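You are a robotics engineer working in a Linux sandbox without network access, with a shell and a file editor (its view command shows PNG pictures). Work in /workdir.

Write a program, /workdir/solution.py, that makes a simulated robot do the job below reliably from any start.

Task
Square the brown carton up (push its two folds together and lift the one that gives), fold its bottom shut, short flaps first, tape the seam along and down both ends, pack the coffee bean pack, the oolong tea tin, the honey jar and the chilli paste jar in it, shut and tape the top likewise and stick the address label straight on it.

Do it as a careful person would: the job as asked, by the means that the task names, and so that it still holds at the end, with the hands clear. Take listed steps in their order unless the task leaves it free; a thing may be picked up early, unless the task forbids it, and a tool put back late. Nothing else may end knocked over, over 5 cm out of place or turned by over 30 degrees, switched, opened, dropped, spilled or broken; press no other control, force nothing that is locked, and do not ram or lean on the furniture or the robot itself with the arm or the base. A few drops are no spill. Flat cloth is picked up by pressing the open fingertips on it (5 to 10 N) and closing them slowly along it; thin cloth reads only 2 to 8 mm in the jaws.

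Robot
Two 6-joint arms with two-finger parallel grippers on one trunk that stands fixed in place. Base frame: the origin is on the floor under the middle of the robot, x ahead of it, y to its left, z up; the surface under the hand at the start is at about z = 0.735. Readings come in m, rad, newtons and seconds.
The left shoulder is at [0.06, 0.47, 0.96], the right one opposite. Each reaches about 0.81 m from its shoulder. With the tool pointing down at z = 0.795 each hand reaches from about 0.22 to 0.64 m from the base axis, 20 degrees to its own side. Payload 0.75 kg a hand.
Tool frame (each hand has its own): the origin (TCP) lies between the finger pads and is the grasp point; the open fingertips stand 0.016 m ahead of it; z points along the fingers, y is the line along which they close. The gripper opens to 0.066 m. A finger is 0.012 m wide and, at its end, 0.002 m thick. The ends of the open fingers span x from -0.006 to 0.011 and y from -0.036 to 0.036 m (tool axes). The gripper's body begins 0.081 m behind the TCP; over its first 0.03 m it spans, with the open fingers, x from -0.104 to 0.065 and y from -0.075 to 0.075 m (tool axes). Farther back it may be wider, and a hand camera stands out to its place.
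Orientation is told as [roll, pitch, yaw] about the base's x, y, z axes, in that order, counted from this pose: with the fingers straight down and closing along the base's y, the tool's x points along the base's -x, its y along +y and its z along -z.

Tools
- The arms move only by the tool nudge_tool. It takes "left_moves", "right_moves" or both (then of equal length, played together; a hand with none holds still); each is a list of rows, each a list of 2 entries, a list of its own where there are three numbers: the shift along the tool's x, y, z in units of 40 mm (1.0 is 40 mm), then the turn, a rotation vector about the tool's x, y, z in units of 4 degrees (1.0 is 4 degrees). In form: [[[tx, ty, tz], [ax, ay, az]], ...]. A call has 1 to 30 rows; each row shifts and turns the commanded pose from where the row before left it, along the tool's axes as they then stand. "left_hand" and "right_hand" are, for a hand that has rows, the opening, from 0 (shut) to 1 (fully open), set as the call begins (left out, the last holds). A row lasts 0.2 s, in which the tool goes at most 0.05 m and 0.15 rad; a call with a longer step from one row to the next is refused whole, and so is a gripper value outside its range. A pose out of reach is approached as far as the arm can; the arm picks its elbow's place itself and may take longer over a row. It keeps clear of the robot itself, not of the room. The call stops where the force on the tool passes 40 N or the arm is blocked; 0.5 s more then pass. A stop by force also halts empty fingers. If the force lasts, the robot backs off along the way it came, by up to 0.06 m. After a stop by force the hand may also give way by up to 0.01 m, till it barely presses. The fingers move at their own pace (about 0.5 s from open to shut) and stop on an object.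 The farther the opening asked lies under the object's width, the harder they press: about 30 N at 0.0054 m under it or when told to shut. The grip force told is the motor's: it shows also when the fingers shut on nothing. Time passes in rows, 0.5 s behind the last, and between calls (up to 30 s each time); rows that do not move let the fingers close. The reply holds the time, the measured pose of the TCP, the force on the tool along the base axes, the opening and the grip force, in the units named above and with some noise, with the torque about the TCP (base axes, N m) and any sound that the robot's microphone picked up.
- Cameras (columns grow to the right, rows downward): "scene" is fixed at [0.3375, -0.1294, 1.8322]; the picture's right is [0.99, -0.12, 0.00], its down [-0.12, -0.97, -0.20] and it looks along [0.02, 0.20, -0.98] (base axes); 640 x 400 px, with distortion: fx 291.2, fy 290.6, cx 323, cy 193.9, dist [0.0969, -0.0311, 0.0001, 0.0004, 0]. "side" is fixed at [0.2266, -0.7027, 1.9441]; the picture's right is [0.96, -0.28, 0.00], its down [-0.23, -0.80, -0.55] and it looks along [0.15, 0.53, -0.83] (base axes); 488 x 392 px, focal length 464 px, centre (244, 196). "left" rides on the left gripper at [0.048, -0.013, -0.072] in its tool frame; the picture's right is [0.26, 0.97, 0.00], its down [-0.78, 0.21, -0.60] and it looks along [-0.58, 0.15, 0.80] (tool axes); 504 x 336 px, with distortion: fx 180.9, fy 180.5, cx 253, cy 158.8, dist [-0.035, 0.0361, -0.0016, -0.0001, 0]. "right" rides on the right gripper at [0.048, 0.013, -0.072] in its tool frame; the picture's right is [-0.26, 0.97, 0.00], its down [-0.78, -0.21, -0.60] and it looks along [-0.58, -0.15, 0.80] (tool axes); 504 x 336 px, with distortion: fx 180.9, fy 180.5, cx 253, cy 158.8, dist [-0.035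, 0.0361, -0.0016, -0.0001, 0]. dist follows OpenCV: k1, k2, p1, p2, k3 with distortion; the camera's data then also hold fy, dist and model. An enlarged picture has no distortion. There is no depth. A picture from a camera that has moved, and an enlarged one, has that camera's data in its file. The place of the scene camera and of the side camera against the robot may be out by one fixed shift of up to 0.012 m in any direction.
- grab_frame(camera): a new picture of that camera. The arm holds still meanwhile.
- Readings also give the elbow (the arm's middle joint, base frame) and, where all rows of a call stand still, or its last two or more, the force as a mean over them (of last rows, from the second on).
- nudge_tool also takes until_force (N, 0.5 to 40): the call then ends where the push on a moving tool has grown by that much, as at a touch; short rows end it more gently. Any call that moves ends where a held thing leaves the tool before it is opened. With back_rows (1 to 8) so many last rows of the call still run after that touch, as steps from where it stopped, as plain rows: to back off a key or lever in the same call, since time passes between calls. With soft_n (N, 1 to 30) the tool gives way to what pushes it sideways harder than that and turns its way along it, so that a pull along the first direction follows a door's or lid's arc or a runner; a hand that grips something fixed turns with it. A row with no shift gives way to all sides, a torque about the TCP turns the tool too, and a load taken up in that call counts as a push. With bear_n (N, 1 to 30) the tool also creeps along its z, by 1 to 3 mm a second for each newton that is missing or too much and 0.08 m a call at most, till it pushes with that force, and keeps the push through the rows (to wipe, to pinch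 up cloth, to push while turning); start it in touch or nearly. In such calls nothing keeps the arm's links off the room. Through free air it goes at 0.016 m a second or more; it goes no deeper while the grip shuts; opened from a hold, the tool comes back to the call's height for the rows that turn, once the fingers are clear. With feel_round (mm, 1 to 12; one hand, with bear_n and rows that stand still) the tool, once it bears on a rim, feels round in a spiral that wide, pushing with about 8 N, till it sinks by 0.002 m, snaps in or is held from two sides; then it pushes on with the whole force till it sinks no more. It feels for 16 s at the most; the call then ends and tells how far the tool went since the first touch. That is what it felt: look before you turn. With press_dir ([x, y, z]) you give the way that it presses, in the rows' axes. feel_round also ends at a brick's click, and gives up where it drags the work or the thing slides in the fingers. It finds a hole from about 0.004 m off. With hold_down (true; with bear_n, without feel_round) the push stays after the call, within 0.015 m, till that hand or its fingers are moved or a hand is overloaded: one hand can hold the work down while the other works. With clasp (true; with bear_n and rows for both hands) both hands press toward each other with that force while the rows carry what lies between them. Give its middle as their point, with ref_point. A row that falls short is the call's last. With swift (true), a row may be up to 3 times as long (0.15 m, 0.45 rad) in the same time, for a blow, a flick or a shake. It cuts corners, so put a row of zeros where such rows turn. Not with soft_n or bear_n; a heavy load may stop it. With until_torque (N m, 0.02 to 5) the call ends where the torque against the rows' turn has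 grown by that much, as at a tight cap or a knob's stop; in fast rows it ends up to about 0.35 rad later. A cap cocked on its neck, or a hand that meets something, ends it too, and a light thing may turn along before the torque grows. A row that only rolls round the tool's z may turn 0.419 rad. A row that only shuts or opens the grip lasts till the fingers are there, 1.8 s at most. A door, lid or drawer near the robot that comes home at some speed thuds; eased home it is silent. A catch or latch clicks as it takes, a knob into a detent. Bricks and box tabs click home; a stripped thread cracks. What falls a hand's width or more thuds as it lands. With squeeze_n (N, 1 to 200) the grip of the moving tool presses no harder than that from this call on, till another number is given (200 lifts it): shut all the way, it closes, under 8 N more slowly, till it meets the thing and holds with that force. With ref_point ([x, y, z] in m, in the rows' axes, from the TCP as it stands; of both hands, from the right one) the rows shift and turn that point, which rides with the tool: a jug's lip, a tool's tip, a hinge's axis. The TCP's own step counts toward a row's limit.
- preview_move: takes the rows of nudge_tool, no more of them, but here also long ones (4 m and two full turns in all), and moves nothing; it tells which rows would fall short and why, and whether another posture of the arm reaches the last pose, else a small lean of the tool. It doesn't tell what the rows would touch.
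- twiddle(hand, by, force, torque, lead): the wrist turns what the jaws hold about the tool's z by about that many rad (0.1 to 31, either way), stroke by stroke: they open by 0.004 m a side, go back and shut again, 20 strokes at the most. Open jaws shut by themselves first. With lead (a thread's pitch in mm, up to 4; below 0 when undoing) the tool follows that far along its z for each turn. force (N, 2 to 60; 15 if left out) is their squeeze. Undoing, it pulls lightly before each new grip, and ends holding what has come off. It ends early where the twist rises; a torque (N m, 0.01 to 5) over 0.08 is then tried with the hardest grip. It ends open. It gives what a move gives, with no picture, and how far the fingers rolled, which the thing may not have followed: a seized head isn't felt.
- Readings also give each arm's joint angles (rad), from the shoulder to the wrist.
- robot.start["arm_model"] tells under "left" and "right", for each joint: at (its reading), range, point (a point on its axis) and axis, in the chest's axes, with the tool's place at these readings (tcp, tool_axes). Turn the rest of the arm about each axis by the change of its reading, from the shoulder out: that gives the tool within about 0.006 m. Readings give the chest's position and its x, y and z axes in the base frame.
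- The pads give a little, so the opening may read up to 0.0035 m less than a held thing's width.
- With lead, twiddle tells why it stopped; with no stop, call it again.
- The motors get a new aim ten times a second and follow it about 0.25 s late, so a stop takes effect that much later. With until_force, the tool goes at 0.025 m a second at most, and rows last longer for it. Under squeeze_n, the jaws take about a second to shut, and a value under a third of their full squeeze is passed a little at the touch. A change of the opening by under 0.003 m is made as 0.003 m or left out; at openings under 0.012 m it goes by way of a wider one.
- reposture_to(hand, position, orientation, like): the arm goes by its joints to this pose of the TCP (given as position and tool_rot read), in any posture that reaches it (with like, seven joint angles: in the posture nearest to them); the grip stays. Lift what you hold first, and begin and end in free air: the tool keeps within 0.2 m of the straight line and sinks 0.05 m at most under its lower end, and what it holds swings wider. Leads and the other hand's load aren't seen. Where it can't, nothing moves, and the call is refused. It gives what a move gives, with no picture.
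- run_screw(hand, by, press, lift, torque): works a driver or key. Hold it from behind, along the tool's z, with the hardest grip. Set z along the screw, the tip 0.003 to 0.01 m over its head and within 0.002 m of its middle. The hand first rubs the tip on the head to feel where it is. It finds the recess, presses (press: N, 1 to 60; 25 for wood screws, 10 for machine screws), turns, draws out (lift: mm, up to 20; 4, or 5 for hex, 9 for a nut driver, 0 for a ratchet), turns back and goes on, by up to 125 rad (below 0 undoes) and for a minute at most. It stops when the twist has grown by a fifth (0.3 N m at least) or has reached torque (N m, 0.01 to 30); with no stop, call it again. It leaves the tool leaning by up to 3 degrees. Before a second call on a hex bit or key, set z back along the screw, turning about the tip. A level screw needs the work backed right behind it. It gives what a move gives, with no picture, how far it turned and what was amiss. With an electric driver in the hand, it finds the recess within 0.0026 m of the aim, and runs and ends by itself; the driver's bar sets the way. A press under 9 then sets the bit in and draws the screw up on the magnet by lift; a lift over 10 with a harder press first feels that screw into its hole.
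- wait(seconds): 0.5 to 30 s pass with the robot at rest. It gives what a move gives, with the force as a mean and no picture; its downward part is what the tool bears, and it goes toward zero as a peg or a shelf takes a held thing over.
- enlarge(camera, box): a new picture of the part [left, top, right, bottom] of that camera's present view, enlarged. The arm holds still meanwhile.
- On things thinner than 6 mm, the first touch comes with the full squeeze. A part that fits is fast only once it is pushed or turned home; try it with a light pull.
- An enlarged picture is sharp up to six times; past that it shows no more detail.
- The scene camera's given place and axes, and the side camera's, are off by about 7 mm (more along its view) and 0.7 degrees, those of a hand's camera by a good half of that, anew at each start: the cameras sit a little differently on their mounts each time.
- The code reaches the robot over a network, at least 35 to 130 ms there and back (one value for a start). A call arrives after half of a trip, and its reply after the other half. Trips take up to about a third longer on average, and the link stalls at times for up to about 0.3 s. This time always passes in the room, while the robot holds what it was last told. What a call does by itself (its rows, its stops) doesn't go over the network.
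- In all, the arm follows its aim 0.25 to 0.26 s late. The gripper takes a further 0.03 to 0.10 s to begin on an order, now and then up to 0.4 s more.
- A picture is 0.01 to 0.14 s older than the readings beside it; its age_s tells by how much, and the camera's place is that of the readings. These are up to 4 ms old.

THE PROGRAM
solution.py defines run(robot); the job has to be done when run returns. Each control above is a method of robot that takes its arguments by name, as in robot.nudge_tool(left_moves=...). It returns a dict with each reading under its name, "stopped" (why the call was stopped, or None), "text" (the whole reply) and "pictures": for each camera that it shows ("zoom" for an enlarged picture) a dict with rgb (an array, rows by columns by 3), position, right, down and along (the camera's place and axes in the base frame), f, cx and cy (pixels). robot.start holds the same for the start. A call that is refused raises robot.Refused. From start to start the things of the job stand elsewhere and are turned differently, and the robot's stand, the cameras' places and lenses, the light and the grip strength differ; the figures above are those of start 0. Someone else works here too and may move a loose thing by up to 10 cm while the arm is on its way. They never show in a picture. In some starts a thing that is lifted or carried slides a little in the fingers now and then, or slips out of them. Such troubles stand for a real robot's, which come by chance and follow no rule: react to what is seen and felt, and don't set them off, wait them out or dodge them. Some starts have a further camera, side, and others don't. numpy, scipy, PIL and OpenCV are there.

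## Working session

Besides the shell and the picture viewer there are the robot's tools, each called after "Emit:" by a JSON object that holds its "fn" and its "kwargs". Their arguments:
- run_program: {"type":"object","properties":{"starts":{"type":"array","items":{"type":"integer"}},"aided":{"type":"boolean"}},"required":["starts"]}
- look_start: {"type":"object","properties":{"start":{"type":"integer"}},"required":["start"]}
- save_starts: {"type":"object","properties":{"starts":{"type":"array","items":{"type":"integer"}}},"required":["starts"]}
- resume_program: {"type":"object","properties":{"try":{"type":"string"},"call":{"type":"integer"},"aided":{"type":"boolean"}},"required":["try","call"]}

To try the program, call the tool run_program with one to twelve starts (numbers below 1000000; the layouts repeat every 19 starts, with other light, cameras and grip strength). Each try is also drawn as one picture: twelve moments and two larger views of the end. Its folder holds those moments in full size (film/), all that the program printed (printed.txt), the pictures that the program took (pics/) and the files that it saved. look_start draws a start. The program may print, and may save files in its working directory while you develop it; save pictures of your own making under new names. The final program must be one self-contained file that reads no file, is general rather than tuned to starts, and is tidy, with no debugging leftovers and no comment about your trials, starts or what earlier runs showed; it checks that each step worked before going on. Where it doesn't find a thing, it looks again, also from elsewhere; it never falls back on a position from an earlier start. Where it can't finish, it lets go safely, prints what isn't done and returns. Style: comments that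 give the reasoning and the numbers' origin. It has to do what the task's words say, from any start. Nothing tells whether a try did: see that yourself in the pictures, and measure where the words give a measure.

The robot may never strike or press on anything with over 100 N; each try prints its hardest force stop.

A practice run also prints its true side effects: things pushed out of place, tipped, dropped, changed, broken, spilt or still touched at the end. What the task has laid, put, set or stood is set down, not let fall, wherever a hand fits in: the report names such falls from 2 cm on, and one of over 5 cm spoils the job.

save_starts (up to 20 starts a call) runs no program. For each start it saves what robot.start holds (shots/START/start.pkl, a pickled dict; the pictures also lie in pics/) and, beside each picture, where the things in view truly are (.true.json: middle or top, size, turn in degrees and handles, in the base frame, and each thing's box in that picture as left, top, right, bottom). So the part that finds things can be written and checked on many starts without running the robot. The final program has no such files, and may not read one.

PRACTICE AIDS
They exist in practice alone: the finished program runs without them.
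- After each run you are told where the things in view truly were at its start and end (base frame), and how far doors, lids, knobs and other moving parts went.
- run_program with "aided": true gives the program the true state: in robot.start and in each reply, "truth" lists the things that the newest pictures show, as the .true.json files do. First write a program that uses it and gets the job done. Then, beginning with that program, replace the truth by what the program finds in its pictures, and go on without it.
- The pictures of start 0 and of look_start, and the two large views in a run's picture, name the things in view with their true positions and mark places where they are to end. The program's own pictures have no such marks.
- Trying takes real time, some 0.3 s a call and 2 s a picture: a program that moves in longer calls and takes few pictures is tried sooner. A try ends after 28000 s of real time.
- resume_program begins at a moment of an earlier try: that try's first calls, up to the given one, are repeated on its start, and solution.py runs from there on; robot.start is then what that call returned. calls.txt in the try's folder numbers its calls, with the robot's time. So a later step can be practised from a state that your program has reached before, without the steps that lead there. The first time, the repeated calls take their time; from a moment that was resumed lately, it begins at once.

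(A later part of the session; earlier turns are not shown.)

```bash
cd /workdir; sed -n 401,780p src/d_steps.py
```

```text
        _, way, routes = self.begin("carton", lambda: self.openings(eyes.carton.left_fold(), eyes.carton.skew),
                                    lambda _, way: way.routes(rig), "open the carton out", MAX_OPENING, ("table",))
        self.play(routes, 1, 2, step=0.012, opening={"right": FORK})
        rig.settle(*HANDS, point=LEFT_CORNER, within=0.001)
        self.eyes.note("42")  # DEV
        self.play(routes, 2, 10, step=0.006)
        rig.move({"right": routes["right"][10]}, step=0.003, opening={"right": MAX_OPENING})
        self.eyes.note("42")  # DEV
        rig.move({"left": routes["left"][10:]}, step=0.012)
        eyes.expect_lying(way.fold_at(), -5)
        self.park("left")
        self.eyes.note("alone")  # DEV
        if DRY: rig.miss = lambda *_: vec(0, 0, 1)  # DEV
        if rig.miss("right")[2] < 0.005:
            rig.move({"right": shifted(rig.goal("right"), Z * 0.06)})
            eyes.expect_lying(way.fold_at(), 65)
            return
        rig.move({"right": routes["right"][11:15]}, step=0.006)
        if DRY: del rig.miss  # DEV
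        more = 0.0
        while rig.pose("right")[0][2] > way.alone(rig, 133, 0)[0][2] and more < 0.04:
            if DRY: break  # DEV
            more += 0.007
            rig.move({"right": way.alone(rig, 135, 3, more)}, step=0.005)
        P('   MORE', more, round((rig.pose("right")[0][2] - way.alone(rig, 135, 0)[0][2]) * 1000, 1))  # DEV
        self.eyes.note("137")  # DEV
        rig.move({"right": way.back(rig, more)}, step=0.007)
        eyes.expect_lying(shifted(way.fold_at(), Y * (more + 0.01)), 3)

    def line_up(self):
        """Pushes the lying carton by its upper flap's edge to where the hands have room between it and the robot."""
        def plan(top):
            shift = 0.462 - 0.05 * (top[0][1] + LONG) - top[0][0]
            return [(-X, Y * 0.07), (-X, -Y * 0.07)], -heading(top[1][:, 0]), X * max(shift, 0.004)

        for _ in range(3):
            _, askew, shift = plan(self.seen().lid()[0])
            if shift[0] < 0.008 and abs(askew) < 7 * DEG:
                return
            self.push(plan)

    # --------------------------------------------------------------- flaps

    def fold_short(self, start=-25):
        def routes_of(top, rolls):
            return {hand: flap_push(top, Y * side, -90 * side, 0, roll, (start, 0, 30, 60, 90, 97, 70, 25), 45)
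                    for (hand, side), roll in zip(SIDE.items(), rolls)}

        _, _, routes = self.begin("carton", ROLLS, routes_of, "fold the short flaps", 0)
        self.play(routes, 1, 6, step=0.01)
        self.play(routes, 6, step=0.015)
        self.eyes.expect(upper=(*self.eyes.carton.upper[:2], 46, 46))

    def fold_long(self):
        rig = self.rig

        def fork(option, short, long=0):
            dip, rolls = option
            return with_flap(X, long, posed(aimed(-90, dip, rolls[0]), POINT, on_flap(Y, short, 0.035, 0.006) + X * WIDE))

        def routes_of(top, option):
            # The right hand keeps 30 mm to the near side, out of the far flap's way, and square to the carton: turned,
            # it would come down on the near flap's corner.
            right = [tip_at(top, aimed(90, 45, option[1][1]), on_flap(-Y, a, 0.05, 0.006) - X * 0.028) for a in (-10, 36, 66, 92)]
            left = [shifted(fork(option, -10), Y * 0.03)] + [fork(option, *angles) for angles in ((30,), (60,), (87,), (87, 41))]
            routes = {"left": [compose(top, pose) for pose in left], "right": right}
            for hand, side in SIDE.items():
                routes[hand][3] = rig.pressing(hand, routes[hand][3], top[1] @ vec(0, -2 * side, -3))
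            return routes

        def over_top(hand):
            return place(rig.pose(hand), POINT)[2] - top[0][2]

        if not self.in_place():
            self.shove()
        if self.again and max(self.seen().upper[:2]) > 12:      # an earlier try has left a long flap leaning inward
            self.bend_long(max(self.seen().upper[:2]), -12)
        top, option, routes = self.begin("carton", list(product((45, 39, 51), ROLLS)), routes_of, "take the far flap", 0.025)
        rig.grip({"right": 0}, rows=1)
        self.play(routes, 1, 4, step=0.008)
        for _ in range(2):
            if over_top("right") > 0.001:
                rig.move({"right": shifted(rig.goal("right"), -Z * min(over_top("right") + 0.001, 0.007))}, step=0.004)
        rig.take(["left"], CARD)
        self.eyes.note("forked")  # DEV

        def turned(*angles):
            return [compose(top, fork(option, 87, a)) for a in angles]

        rig.move({"left": turned(10, 20, 30, 41)}, step=0.005, turn=0.06)
        rig.move({"right": shifted(rig.goal("right"), top[1] @ vec(-0.01, -0.08, 0.05))}, step=0.015)
        self.eyes.expect(upper=(35, 0, 87, 50))
        self.eyes.note("right off")  # DEV
        if rig.miss("left")[2] > 0.01:
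            raise Trouble("the far flap jams on the short ones")

        def near(option):
            return {"right": flap_push(top, -X, option[0], Y * 0.055, option[1], (-25, 0, 25, 50, 70, 90))}

        _, routes = rig.enter([(head, roll) for head in (50, 60, 40, 70) for roll in (-1, 1)], near, "fold the near flap", ("carton", "left"), 0)
        rig.settle("right", rounds=3)
        self.play(routes, 1, step=0.008)
        rig.move({"right": shifted(rig.goal("right"), -Z * 0.02)}, step=0.008)
        self.eyes.note("near shut")  # DEV
        if over_top("right") > 0.015:
            self.eyes.expect(upper=(15, 18, 60, 60))
            raise Trouble("the near flap jams on the short ones")
        rig.move({"left": turned(25, 10)}, step=0.008)
        rig.release(0.022)
        rig.move({"left": drawn_back(rig.goal("left"), 0.09)}, step=0.012)
        self.eyes.expect(upper=(15, 90, 90, 90))

        def far(option):
            return {"left": flap_push(top, X, option[0], Y * 0.088, option[1], (-22, 0, 25, 50, 70, 90, 100))}

        _, pushed = rig.enter([(head, roll) for head in (-110, -100, -90, -80) for roll in (-1, 1)], far, "fold the far flap", ("carton", "right"), 0)
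        rig.settle("left", rounds=3)
        self.play(pushed, 1, step=0.008)
        self.eyes.note("far shut")  # DEV
        rig.move({"right": routes["right"][:2:-1], "left": pushed["left"][5:2:-1]}, step=0.012)
        rig.move({hand: shifted(rig.goal(hand), Z * 0.05 + Y * side * 0.05) for hand, side in SIDE.items()})
        self.eyes.expect(upper=(46, 50, 80, 80))
        self.eyes.others = [self.eyes.carton._replace(upper=(15, 15, 80, 80))]

    def bend_long(self, start, end):
        """Two fingertips push the long flaps from the angle `start` to `end`; the pushes cancel, so the carton stays."""
        sense = np.sign(start - end)

        def routes_of(top, option):
            dip, rolls = option
            # A finger meets the upright flap with its flank, a centimetre behind its tip, and the level one with its tip.
            arc = np.r_[start + 18 * sense, np.linspace(start, end, 5), np.linspace(end, start, 4)[1:3]]
            along = np.minimum.accumulate(np.interp(arc, (-50, 0), (-0.004, 0.008)))
            routes = {hand: [tip_at(top, aimed(-90 * side, dip, roll), on_flap(X * side, a, 0.06, -0.007 * sense) - Y * side * y)
                             for a, y in zip(arc, along)] for (hand, side), roll in zip(SIDE.items(), rolls)}
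            return {hand: [drawn_back(route[0], 0.06), *route, drawn_back(route[-1], 0.08)] for hand, route in routes.items()}

        _, _, routes = self.begin("carton", list(product((50, 42, 34), ROLLS)), routes_of, "bend the long flaps", 0)
        self.play(routes, 1, 7, step=0.008)
        self.play(routes, 7, step=0.012)
        self.eyes.expect(upper=(at_rest(end), at_rest(end), *self.eyes.carton.upper[2:]))

    # -------------------------------------------------------------- taping

    def hold(self):
        def routes_of(top, option):
            on = tip_at(top, aimed(-90, *option), vec(0, 0.072, CARD))
            return {"left": [shifted(on, Z * 0.075), shifted(on, -Z * 0.018)]}

        _, _, routes = self.begin("carton", [(dip, roll) for dip in (55, 48) for roll in (1, -1)], routes_of, "hold the flaps", MAX_OPENING)
        self.play(routes, 1, step=0.008)
        self.eyes.expect(upper=(90,) * 4)
        self.busy = ("left",)

    @staticmethod
    def gun_on_its_nose(gun, at, angle, tilt=0.0):
        """The pose of the tool, upright but for a tilt, where it holds the gun at the point `at`, lifted about its nose."""
        nose = vec(ROLLER[0] + ROLLER_RADIUS, 0, -GUN_HALF)
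        return compose(gun, (nose + rot_y(angle) @ (vec(*at[:2], GUN_GRASP[0][2]) - nose), rot_y(-tilt) @ GUN_GRASP[1]))

    def note_gun(self, gun):
        """If someone has moved the gun, its place is the new one, but up to 35 mm back toward the old, where there was room."""
        distance = apart(gun, self.gun_home)[0]
        if self.gun_put_back and distance > 0.02:
            self.gun_home = between(gun, self.gun_home, min(0.035 / distance, 1))
        self.gun_put_back = False

    def gun_is_home(self):
        if not self.gun_put_back:
            distance, angle = apart(self.look("gun"), self.gun_home)
            self.gun_put_back = distance < 0.02 and angle < 15 * DEG
        return self.gun_put_back

    def drag_gun(self):
        """Slides the gun to its place by the end of its handle."""
        rig = self.rig

        def routes_of(gun, along):
            here, there = (compose(pose, (vec(along, *GUN_GRASP[0][1:]), GUN_GRASP[1])) for pose in (gun, self.gun_home))
            return {"right": [shifted(here, Z * 0.07), here, there, shifted(there, Z * 0.07)]}

        self.note_gun(self.look("gun"))
        _, _, routes = self.begin("gun", (-0.11, -0.13, -0.15, -0.17), routes_of, "slide the tape gun", 0.036)
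        self.play(routes, 1, 2, step=0.012)
        rig.take(["right"], 0.022)
        self.play(routes, 2, 3, step=0.006, turn=0.05)
        rig.settle("right", rounds=2)
        rig.release(0.036)
        self.eyes.enter("gun", self.gun_home)
        self.play(routes, 3)

    def take_gun(self):
        rig = self.rig

        def routes_of(gun, _):
            arc = [self.gun_on_its_nose(gun, GUN_GRASP[0], angle * DEG) for angle in (0, 12, 24)]
            return {"right": [shifted(arc[0], Z * 0.07), *arc, shifted(arc[-1], Z * 0.075)]}

        if rig.best([0], partial(routes_of, self.look("gun")), ("gun",), 0.036)[0] < 0:
            self.drag_gun()
        gun, _, routes = self.begin("gun", [0], routes_of, "take the tape gun", 0.036)
        self.note_gun(gun)
        self.play(routes, 1, 2, step=0.012)
        rig.settle("right")
        rig.take(["right"], 0.022, 10)
        self.play(routes, 2, 4, step=0.01)
        rig.grip({"right": 0}, squeeze_n=200)
        self.play(routes, 4, step=0.012)
        self.grasp = GUN_GRASP[0], rot_y(-24 * DEG) @ GUN_GRASP[1]
        rig.room.remove("gun")
        self.feel_gun()

    def feel_gun(self):
        """Looks how the gun sits in the hand. Returns whether that is firm enough to tape with: the fingers well on its
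        handle, and not levered apart by it."""
        self.rig.check_hold()
        seen = self.eyes.gun_in_hand()
        self.grasp = seen or self.grasp
        self.rig.arms["right"].load = balls_at(invert(self.grasp), GUN_BALLS)
        slid = self.grasp[0] - GUN_GRASP[0]
        return seen is not None and slid[0] > -0.025 and slid[2] < 0.012 and self.rig.width("right") < LEVERED

    def check_gun(self):
        if not self.feel_gun():
            raise Trouble("the tape gun has slid in the fingers")

    def return_gun(self):
        rig = self.rig

        def way_down(tilt):
            droop = np.arctan2(self.grasp[1][0, 2], -self.grasp[1][2, 2])
            tilt = min(tilt * DEG, droop)
            arc = [self.gun_on_its_nose(self.gun_home, self.grasp[0], (droop - tilt) * t, tilt) for t in (1, 0.75, 0.5, 0.25, 0)]
            return {"right": [shifted(arc[0], Z * 0.045), *arc[:-1], shifted(arc[-1], Z * 0.006), shifted(arc[-1], -Z * 0.002)]}

        tilt, _ = rig.enter((24, 12, 0), way_down, "put the tape gun back", ("table",))
        rig.settle("right", rounds=3)
        self.feel_gun()
        self.play(way_down(tilt), 1, -1, step=0.01)
        self.play(way_down(tilt), -1, step=0.004)
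        rig.release(0.036)
        rig.arms["right"].load, self.grasp = NO_BALLS, None
        self.eyes.enter("gun", self.gun_home)
        rig.move({"right": shifted(rig.goal("right"), Z * 0.1)})

    def strip(self):
        rig, top = self.rig, self.look("carton")
        wall, pressed = -(LONG + CARD / 2 + ROLLER_RADIUS), ROLLER_RADIUS - 0.018

        def gun(s, z, lean):
            u = -Z * np.cos(lean * DEG) - Y * np.sin(lean * DEG)
            return compose(top, compose(posed(np.c_[u, np.cross(u, X), -X], ROLLER, vec(0, s, z + CARD)), self.grasp))

        def up_the_wall(lean, more=0.0):
            stops = (-0.035, 0.005), (-0.01, -0.035), (0.014 + more, -0.035), (0.014 + more, 0.003), (-0.007, 0)
            return [gun(wall + push, z, lean) for push, z in stops]

        def along_the_top(lean, more=0.0):
            stops = (-0.104, 0.035, 0), (-0.104, 0.022, 0), (-0.104, pressed - more, 0), (0.018, pressed - more, -5), (0, 0.04, -5), (-0.1, 0.1, -5)
            return [gun(s, z, lean + turn) for s, z, turn in stops]

        def choose(leans, route_of, roll):
            found = [(*rig.merit("right", route_of(lean), ("carton", "table", "left"), roll=roll), lean) for lean in leans]
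            merit, track, lean = max(found, key=lambda one: min(one[0], 0.6))
            P('   CHOICE tape', round(merit, 2), f'({lean})')  # DEV
            if merit < -0.4:
                raise Trouble("there is no room or reach to run the tape gun")
            return lean, track[0]

        def stroke(route_of, lean, speed, rips):
            """Presses the roller on and rolls it; harder, if the tape was not heard to run off that often."""
            for more in (0, 0.004):
                route = route_of(lean, more)
                rig.move({"right": route[1]}, step=0.012)
                if rig.width("right") < LEVERED:
                    rig.settle("right", rounds=3)
                if rig.width("right") >= LEVERED:       # the gun has slid, and come down on something
                    rig.move({"right": route[0]}, step=0.012)
                    self.check_gun()
                    continue
                rig.heard = ""
                rig.move({"right": route[2]}, step=0.005)
                rig.move({"right": route[3]}, step=speed)
                P('   RIPS', rig.heard.count("rip"), 'SNAP' * ("snap" in rig.heard), np.round(rig.miss("right") * 1000))  # DEV
                if DRY: rig.heard = "rip" * 4  # DEV
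                laid = rig.heard.count("rip") >= rips and "snap" not in rig.heard
                self.eyes.note("rolled")  # DEV
                rig.move({"right": route[4:]}, step=0.011)
                if laid:
                    return
                self.check_gun()
            raise Trouble("the tape does not run off the gun")

        for _ in range(2):
            lean, start = choose((-56, -50, -62, -68), up_the_wall, 0)
            rig.travel("right", start)
            before = self.grasp
            self.check_gun()
            if apart(before, self.grasp)[1] < 4 * DEG:
                break
        stroke(up_the_wall, lean, 0.005, 1)
        self.check_gun()
        lean, start = choose((-5, 5, -15), along_the_top, rig.joints("right")[3])
        rig.swing("right", start, place(invert(self.grasp), ROLLER))
        self.check_gun()
        stroke(along_the_top, lean, 0.006, 2)
        self.feel_gun()
        self.eyes.expect(upper=(90,) * 4, taped=True)
        rig.move({"left": shifted(rig.goal("left"), Z * 0.09 + Y * 0.03)}, step=0.015)
        self.busy = ()

    # ------------------------------------------------------ moving the carton

    def push(self, plan, opening=0):
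        """Two fingertips on the walls slide and turn the carton. plan(top) gives the touches, each (wall's normal,
        place along it), the angle and the shift."""
        def routes_of(_, option):
            dip, rolls = option
            top, half = self.eyes.carton.lid()
            touches, angle, shift = plan(top)
            touches = sorted(touches, key=lambda t: -(rot_z(angle / 2) @ top[1] @ (t[0] * half + t[1]))[1])

            def tips(t, gap, up):
                axes = rot_z(angle * t) @ top[1]
                swivel = heading(axes[:, 0]) / DEG if opening else 0
                return {hand: posed(aimed(swivel - 90 * side, dip, roll), POINT, top[0] + shift * t + Z * up + axes @ (
                            along + out * (half + gap + 0.005 + 0.007 * abs((axes @ out)[0]))))
                        for (hand, side), roll, (out, along) in zip(SIDE.items(), rolls, touches)}

            stops = [(0, 0.012, 0.04), (0, 0.012, -0.018)] + [(t, 0, -0.018) for t in np.linspace(0, 1, 9)]
            return by_hand([tips(*stop) for stop in stops + [(1, 0.012, -0.018), (1, 0.015, 0.04)]])

        top, _, routes = self.begin("carton", [(dip, rolls) for dip in (55, 45, 36, 28) for rolls in ROLLS], routes_of, "move the carton", opening)
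        self.play(routes, 1, 3, step=0.015)
        self.play(routes, 3, step=0.012)
        lid = self.eyes.carton.lid()[0]
        _, angle, shift = plan(lid)
        self.eyes.expect(top=(lid[0] + shift + rot_z(angle) @ (top[0] - lid[0]), rot_z(angle) @ top[1]))

    def turn(self, out, yaw, to):
        """Turns the carton to the heading `yaw`, by pushing on two walls like a spanner."""
        def plan(top):
            angle = wrap(yaw - heading(top[1][:, 0]))
            along = np.cross(Z, out) * np.sign(angle) * (0.06 if out[0] else 0.045)
            return [(out, along), (-out, -along)], angle, (to[0] - top[0]) * (X + Y)

        self.push(plan)

    def turn_round(self):
        """Turns the carton by half a turn, in two strokes. Its frame is then turned back, as it looks the same."""
        to = self.work_place(True)
        if abs(heading(self.look("carton")[1][:, 0])) < 70 * DEG:
            self.turn(X, 100 * DEG, to)
        elif abs(heading(self.eyes.carton.top[1][:, 0])) < 150 * DEG:
            self.turn(Y, np.pi, to)
        if abs(heading(self.look("carton")[1][:, 0])) > 150 * DEG:
            at, axes = self.eyes.carton.top
            self.eyes.carton = self.eyes.carton._replace(top=(at, axes @ rot_z(np.pi)))
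            self.turns += 1

    def shove(self, taping=False):
        to = self.work_place(taping)

        def off(top):
            return (to[0] - top[0]) * (X + Y), -heading(top[1][:, 0])

        for _ in range(4):
            shift, askew = off(self.look("carton"))
            out = -np.sign(shift[0]) * X
            if abs(askew) > 25 * DEG:
                self.turn(Y, 0, to)
            elif abs(shift[1]) > 0.015 or abs(askew) > 6 * DEG:
                self.push(lambda top: ([(Y, 0 * X), (-Y, 0 * X)], off(top)[1], off(top)[0] * Y), MAX_OPENING)
            elif abs(shift[0]) > 0.015:
                self.push(lambda top: ([(out, Y * 0.08), (out, -Y * 0.08)], off(top)[1], off(top)[0] * X))
            else:
                return

    def lay_down(self):
        """Takes the carton, which stands on its top flaps, by its end walls and lays it down, those flaps to the robot."""
```

```bash
cd /workdir; sed -n 781,1112p src/d_steps.py; cat src/e_run.py
```

```text
        rig, at = self.rig, vec(0.47, self.work_place()[0][1], 0)
        pivot = vec(-0.058, 0, -0.026)
        edge = vec(WIDE + CARD / 2, 0, -2 * HALF_HIGH - FLAP)

        def routes_of(top, roll):
            start, end = place(top, edge) * vec(1, 1, 0), vec(at[0] - HALF_HIGH - FLAP, at[1], 0)

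            def hands(angle, gap, up):
                t = min(angle / 55, 1)
                axes = rot_z(heading(top[1][:, 0]) * (1 - t))
                middle = start + (end - start) * t + Z * (TABLE + up) + axes @ rot_y(angle * DEG) @ (pivot - edge)
                return {hand: tip_at((middle, axes), axes_zx(-Y * side - Z * np.tan(6 * DEG), rot_y((angle + roll) * DEG) @ X),
                                     Y * side * (LONG + CARD / 2 + 0.001 + gap)) for hand, side in SIDE.items()}

            stops = [(0, 0.025, 0.03), (0, 0.008, 0), (0, -0.009, 0)] + [(a, -0.009, 0.006) for a in (5, 15, 25, 35, 45, 55)]
            stops += [(a, -0.009, 0.002) for a in (65, 75, 85)] + [(90, -0.009, -0.002), (90, 0.012, 0), (90, 0.02, 0.08)]
            return by_hand([hands(*stop) for stop in stops])

        _, _, routes = self.begin("carton", (0, 30, 45, -30), routes_of, "lay the carton down", 0)
        self.play(routes, 1, 2, step=0.015)
        rig.settle(*HANDS, rounds=2)
        self.play(routes, 2, 3, step=0.005)
        self.play(routes, 3, 9, step=0.008, turn=0.06)
        self.eyes.note("55")  # DEV
        self.play(routes, 9, 13, step=0.008, turn=0.06)
        self.play(routes, 13)
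        self.eyes.expect(**lying_at((vec(at[0], at[1] + LONG, TABLE), np.eye(3)), 0), upper=(0,) * 4, lower=(90,) * 4, taped=False)

    @staticmethod
    def pinches(top, lean, across, rolls, back=0.0, angles=0, twist=0):
        """Both hands at the short flaps; the fingers lean toward -x of the carton and the flaps are turned by the angles."""
        z = -Z * np.cos(lean * DEG) - X * np.sin(lean * DEG)
        return {hand: compose(compose(top, (Y * side * LONG, rot_z(twist * DEG))), shifted(
                    with_flap(Y * side, angle, (vec(across, side * LONG, 0.046) - z * back, axes_zy(z, roll * Y))), -Y * side * LONG))
                for (hand, side), roll, angle in zip(SIDE.items(), rolls, np.broadcast_to(angles, 2))}

    def stand_up(self, height):
        """Pinches the short flaps of the lying carton and stands it up, those flaps on top at `height`."""
        rig = self.rig

        def upright(top, x):
            return vec(x, np.clip(self.work_place()[0][1], top[0][1] - 0.05, top[0][1] + 0.05), height), np.eye(3)

        def routes_of(top, option):
            lean, x, spread = option
            end = upright(top, x)

            def carried(t):
                at, axes = between(top, end, t)
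                low = (WIDE + CARD / 2) * np.cos(t * np.pi / 2) + (height - TABLE) * np.sin(t * np.pi / 2)
                return vec(*at[:2], TABLE + low + 0.018), axes

            stops = [(top, 0.06, 0), (top, 0, 0)] + [(carried(t), 0, spread * t) for t in np.linspace(0, 1, 9)]
            return by_hand([self.pinches(box, lean, 0.022, ROLLS[0], *stop) for box, *stop in stops + [(shifted(end, -Z * 0.001), 0, spread)]]
                           + [self.pinches(end, 0, 0, ROLLS[0], back, at_rest(spread)) for back in (0.02, 0.06)])

        places = [x for x in (0.38, 0.36, 0.34, 0.32, 0.3, 0.4) if x > self.eyes.corner[0] + 0.03]
        options = [(lean, x, spread) for spread in (0, -12, -24) for x in places for lean in (27, 20, 35, 14)]
        top, option, routes = self.begin("carton", options, routes_of, "stand the carton up", 0.035)
        self.play(routes, 1, 2, step=0.012)
        rig.settle(*HANDS)
        rig.take(HANDS, CARD)
        self.eyes.others = [self.eyes.carton._replace(top=upright(top, option[1]))]
        self.eyes.note("pinched")  # DEV
        self.play(routes, 2, 11, step=0.015, turn=0.07)
        self.eyes.note("air")  # DEV
        self.play(routes, 11, 12, step=0.004)
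        rig.release(0.035)
        self.play(routes, 12, step=0.012)
        self.eyes.expect(top=upright(top, option[1]), upper=(0, 0, at_rest(option[2]), at_rest(option[2])))

    def carry(self, splay=0):
        """Carries the open carton by its short flaps to the work place, and bends them outward if asked."""
        rig, to = self.rig, self.work_place()
        twist = 0 if splay else np.clip(self.twist + self.seen().skew * self.again, -5, 10)
        rest = at_rest(splay)

        def routes_of(top, option):
            lean, rolls = option
            now = np.minimum(self.eyes.carton.upper[2:], 8)        # leaning farther inward, the hands would meet
            stops = [(top, 0.055, now), (top, 0, now), (shifted(top, Z * 0.012), 0, now), (shifted(to, Z * 0.012), 0, 0, twist), (to, 0, 0, twist)]
            stops += [(to, 0, angle, twist) for angle in (*np.linspace(0, splay, 5)[1:], (splay + rest) / 2, rest)] + [(to, 0.06, rest)]
            return by_hand([self.pinches(box, lean, 0, rolls, *stop) for box, *stop in stops])

        _, _, routes = self.begin("carton", list(product((-20, -30, -10, -40), ROLLS[:2])), routes_of, "carry the carton", 0.035)
        self.play(routes, 1, 2, step=0.012)
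        rig.settle(*HANDS, rounds=2)
        rig.take(HANDS, CARD)
        self.play(routes, 2, 4, step=0.012)
        self.play(routes, 4, 11, step=0.006, turn=0.07)
        rig.release(0.03)
        self.play(routes, 11, step=0.015)
        self.eyes.expect(top=to, skew=0, upper=(0, 0, rest, rest))
        self.twist = twist

    # ------------------------------------------------------ goods and label

    def pack(self, name):
        self.park("right")
        rig, top = self.rig, self.look("carton")
        width, length, height, slot = GOODS[name]
        floor = TABLE + 0.008 - top[0][2]
        grasp = vec(0, 0, height - 0.017)
        slide = 0.0 if slot > 0.05 else 0.011

        def routes_of(item, option):
            tilt, roll, yaw = option

            def tool(frame, at, least=-90):
                axes = axes_zx(rot_x(-max(tilt, least) * DEG) @ -Z, roll * Y)
                return compose(frame, posed(axes, vec(0, 0, TIP - 0.004), at + grasp))

            here = item[0], item[1] @ rot_z(yaw * DEG)
            over = min(slot + 0.08, 0.05)
            way = [tool(here, Z * up) for up in (0.05, 0, 0.095)]
            way += [tool((0.6 * here[0] * (X + Y) + 0.4 * top[0] * (X + Y) + Z * top[0][2], between(here, top, 0.5)[1]), Z * 0.085)]
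            way += [tool(top, vec(0, over + 0.07, 0.085), 15), tool(top, vec(0, over, 0.08), 20), tool(top, vec(0, slot + slide, -0.01), 0)]
            way += [tool(top, vec(0, t, floor + up)) for t, up in (
                (slot + slide, 0.045), (slot + slide, 0.004), (slot, 0.003), (slot, -0.001), (slot, 0.03))]
            return {"left": way + [tool(top, vec(0, over, 0.03), 15)]}

        yaws = range(0, 360, 30) if width == length else (0, 180)
        options = [(tilt, roll, yaw) for tilt in (10, 20, 0, 30, -12) for roll in (1, -1) for yaw in yaws]
        item, _, routes = self.begin(name, options, routes_of, "pack the " + name, width + 0.012, ("right",))
        self.play(routes, 1, 2, step=0.012)
        rig.settle("left", rounds=2)
        rig.take(["left"], width, 15)
        self.play(routes, 2, 3, step=0.015)
        self.play(routes, 3, 7, step=0.018)
        rig.settle("left", rounds=3)
        rig.check_hold()
        self.play(routes, 7, 10, step=0.008)
        rig.settle("left", rounds=1)
        self.play(routes, 10, 11, step=0.002)
        self.eyes.note("down")  # DEV
        rig.release(width + 0.008)
        self.eyes.enter(name, compose(top, (vec(0, slot, floor), np.eye(3))))
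        self.packed.append(name)
        self.play(routes, 11, step=0.012)
        self.look("carton")
        # Its outline scores 0.21 to 0.33 in its place there; the empty place, up to 0.14.
        if not self.eyes.in_place(name, self.eyes.edges, 0.16, 0.012):
            print(f"the {name} does not show clearly in its place in the carton")
            self.eyes.enter(name, item)
            if self.eyes.find(name, self.eyes.view_of(name, True), True):
                self.packed.remove(name)
            else:
                rig.room.remove(name)
        P('   PACKED', getattr(self.eyes, 'seen', ''))  # DEV

    def stick_label(self):
        rig, arm = self.rig, self.rig.arms["right"]

        def pinch(frame, at, dip, roll, head):
            # A hand that comes from the side is turned in the plane of its pads: out of it, it would twist the label.
            return tip_at(frame, rot_y(dip * DEG) @ rot_z(head * DEG) @ axes_zy(X, roll * Z), at)

        def end(option):
            return 0.013 * np.cos(option[2] * DEG) - LABEL[0]

        def taking(label, option):
            ahead = rot_z(option[2] * DEG) @ X
            stops = (0.03, 0.0075), (0, 0.0005), (0, 0.006), (0, 0.1)
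            return {"right": [pinch(label, vec(end(option), 0, z) - ahead * back, *option) for back, z in stops]}

        def laying(top, option):
            stops = (-0.016, 0.13), (-0.026, 0.085), (0, 0.019)
            return {"right": [pinch(compose(top, LABEL_PLACE), vec(end(option) + x, 0, z), *option) for x, z in stops]}

        options = [(dip, roll, head) for head in (0, 20, -20, 35, -35) for dip in (42, 35) for roll in (1, -1)]
        options = [option for option in options if rig.merit("right", laying(self.seen().top, option)["right"], ("carton", *HANDS))[0] > 0.45]
        _, option, routes = self.begin("label", options, taking, "take the label", 0.032)
        self.play(routes, 1, 2, step=0.008)
        rig.settle("right", rounds=3)
        self.play(routes, 2, 3, step=0.002, opening={"right": 0})
        rig.take(["right"], 0)
        self.play(routes, 3, step=0.006)
        self.eyes.note("label up")  # DEV
        if not DRY: self.eyes.record('held', 'label', self.eyes.close_up('right'))  # DEV
        rig.room.things["feeder"] = rig.room.things.pop("label")
        tool = rig.goal("right")
        arm.load = balls_at(invert(tool), np.array([[*place(tool, POINT) + vec(0.6, 0, -0.8) * r, 0.035] for r in (0.03, 0.06, 0.085)]))

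        top, _, routes = self.begin("carton", [option], laying, "lay the label on", None, ("table",))
        if self.eyes.find("label", self.eyes.view_of("label", False), False):
            rig.room.remove("feeder")
            rig.release(0.032)
            raise Slip("the label has stayed on its backing")
        self.play(routes, 1, step=0.006)
        arm.load, rig.trail = NO_BALLS, rig.trail[-1:]      # from here on it sticks, and cannot be taken back
        rig.settle("right", rounds=2)
        self.eyes.note("label laid")  # DEV

        def dabs(roll):
            stops = [(0.045, 0.03)] + [(y, z) for y in (0.045, 0.022, 0) for z in (0.008, -0.008, 0.008)]
            return {"left": [self.on_label(top, 1, roll, 0, *stop) for stop in stops]}

        _, routes = rig.enter((1, -1), dabs, "press the label", ("carton", "right", *GOODS), 0)
        rig.settle("left", rounds=2)
        self.play(routes, 1, -1, step=0.006)
        rig.release(0.012)
        rig.move({"right": drawn_back(rig.goal("right"), 0.02)}, step=0.004)
        rig.move({"right": drawn_back(rig.goal("right"), 0.05)}, step=0.01)
        rig.move({"left": shifted(rig.goal("left"), Z * 0.04)}, step=0.01)
        self.eyes.note("label free")  # DEV

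    @staticmethod
    def on_label(top, side, roll, x, y, z):
        return tip_at(top, aimed(-90 * side, 60, roll), LABEL_PLACE[0] + vec(x, y * side, z))

    def label_turn(self):
        return self.eyes.label_turn(compose(self.seen().top, LABEL_PLACE))

    def smooth_label(self):
        def routes_of(top, rolls):
            stops = [(x, y, z) for x in (0, -0.027, 0.027) for y, z in ((0.007, 0.008), (0.007, -0.008), (0.052, -0.008), (0.052, 0.008))]
            return {hand: [self.on_label(top, side, roll, *stop) for stop in [(0, 0.012, 0.03), *stops, (0.027, 0.06, 0.06)]]
                    for (hand, side), roll in zip(SIDE.items(), rolls)}

        _, _, routes = self.begin("carton", ROLLS, routes_of, "smooth the label", 0)
        self.play(routes, 1, step=0.008)
        self.smoothed = True

    # ----------------------------------------------------------- the whole job

    def let_go(self):
        """After a mishap: puts back what is still held, and takes the hands out of the way."""
        rig = self.rig
        self.busy = ()
        rig.reading = rig.robot.wait(seconds=1)     # fingers that have lost a thing are still closing
        holds = any(map(rig.holds, rig.trail[0] if rig.trail else ()))
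        if holds and self.grasp:
            rig.withdraw("left")
            self.return_gun()
        elif rig.trail:
            if holds:
                rig.retrace()
            rig.release(min(max(map(rig.width, rig.trail[0])) + 0.018, MAX_OPENING))
        rig.arms["right"].load, self.grasp = NO_BALLS, None
        rig.back_out()
        self.park(*HANDS)

    def recover(self):
        self.let_go()
        if self.gun_home:
            if "gun" not in self.rig.room.things:
                self.eyes.enter("gun", self.gun_home)
            self.look("carton", wide=True)

    def attempt(self, what, action, done, tries=3):
        """Does a step till its check holds."""
        upset = False
        for count in range(tries + 1):
            self.again = count > 0
            try:
                if upset:
                    self.recover()
                upset = False
                if self.again and done():
                    return
                if count < tries:
                    action()
            except (Trouble, self.rig.robot.Refused) as trouble:
                print(f"While trying to {what}: {trouble}")
                P('   !! MISHAP', what, trouble); self.eyes.note("mishap")  # DEV
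                upset = True
        raise Trouble(f"could not {what}")

    def tape(self, half):
        self.shove(True)
        self.hold()
        self.take_gun()
        self.strip()
        self.strips.append(half)
        self.return_gun()
        self.eyes.note("taped")  # DEV
        self.gun_is_home()

    def is_taped(self, half):
        """Whether tape shows on the seam's right half. Glare can hide it, so two strips that were heard to run count too."""
        if half in self.strips:
            self.look("carton")
            return self.eyes.taped_to()[:3].all() or self.strips.count(half) > 1
        return False

    def replace_gun(self):
        if not self.gun_is_home():
            self.take_gun()
            self.return_gun()

    def bring_up(self, height):
        if self.eyes.carton.skew > 20:
            self.square()
        self.line_up()
        self.stand_up(height)

    def in_place(self):
        top = self.seen().top
        return norm(top[0] - self.work_place()[0]) < 0.025 and abs(heading(top[1][:, 0])) < 7 * DEG

    def steps(self):
        """The job's steps: what each is called, what does it, what tells that it is done, and at times how often to try."""
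        seen = self.seen

        def shutting(end, turns, start):
            first, second = ((partial(self.tape, (end, half)), partial(self.is_taped, (end, half)), 4) for half in (1, 2))
            return [(f"fold the {end}'s short flaps", partial(self.fold_short, start), lambda: min(seen().upper[2:]) > 28),
                    (f"fold the {end}'s long flaps", self.fold_long, lambda: seen().upper[0] > 30, 4),
                    (f"tape the {end}'s seam and one end", *first),
                    (f"turn the carton round for the {end}'s other end", self.turn_round, lambda: self.turns == turns, 5),
                    (f"tape the rest of the {end}'s seam and that end", *second),
                    ("put the tape gun back in its place", self.replace_gun, self.gun_is_home)]

        return [("find the things", self.get_ready, lambda: self.gun_home is not None, 2),
                ("square the carton up", self.square, lambda: seen().skew < 8, 6),
                ("stand it bottom up", partial(self.bring_up, BOTTOM_UP), lambda: not seen().lies()),
                ("set it straight", self.carry, lambda: self.in_place() and abs(seen().skew) < 3),
                *shutting("bottom", 1, -25),
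                ("lay it down", self.lay_down, lambda: seen().lies()),
                ("stand it on its bottom", partial(self.bring_up, UPRIGHT), lambda: not seen().lies()),
                ("spread its short flaps", partial(self.carry, -70), lambda: self.in_place() and max(seen().upper[2:]) < -20),
                ("spread its long flaps", partial(self.bend_long, 0, -70), lambda: max(seen().upper[:2]) < -15),
                *((f"pack the {name}", partial(self.pack, name), lambda name=name: name in self.packed) for name in GOODS),
                ("raise the top's long flaps", self.unsplay, lambda: min(seen().upper[:2]) > -12),
                *shutting("top", 2, -50),
                ("push the carton back for the label", self.shove, self.in_place),
                ("lay the label on", self.stick_label, lambda: "feeder" in self.rig.room.things and self.label_turn() is not None),
                ("smooth the label down", self.smooth_label, lambda: self.smoothed)]

    def unsplay(self):
        self.rig.room.remove(*GOODS)
        self.bend_long(-26, 9)


def run(robot):
    rig = Rig(robot)
    job = Job(rig, Eyes(rig))
    steps = job.steps()
    try:
        while steps:
            job.attempt(*steps[0])
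            steps.pop(0)
    except Exception as trouble:        # whatever has gone wrong, the hands are still to be freed
        print(f"Stopped: {trouble}. Not done: {'; '.join(step[0] for step in steps)}.")
    for _ in range(3):
        try:
            return job.let_go()
        except (Trouble, robot.Refused) as trouble:
            print(f"While trying to take the hands away: {trouble}")
```

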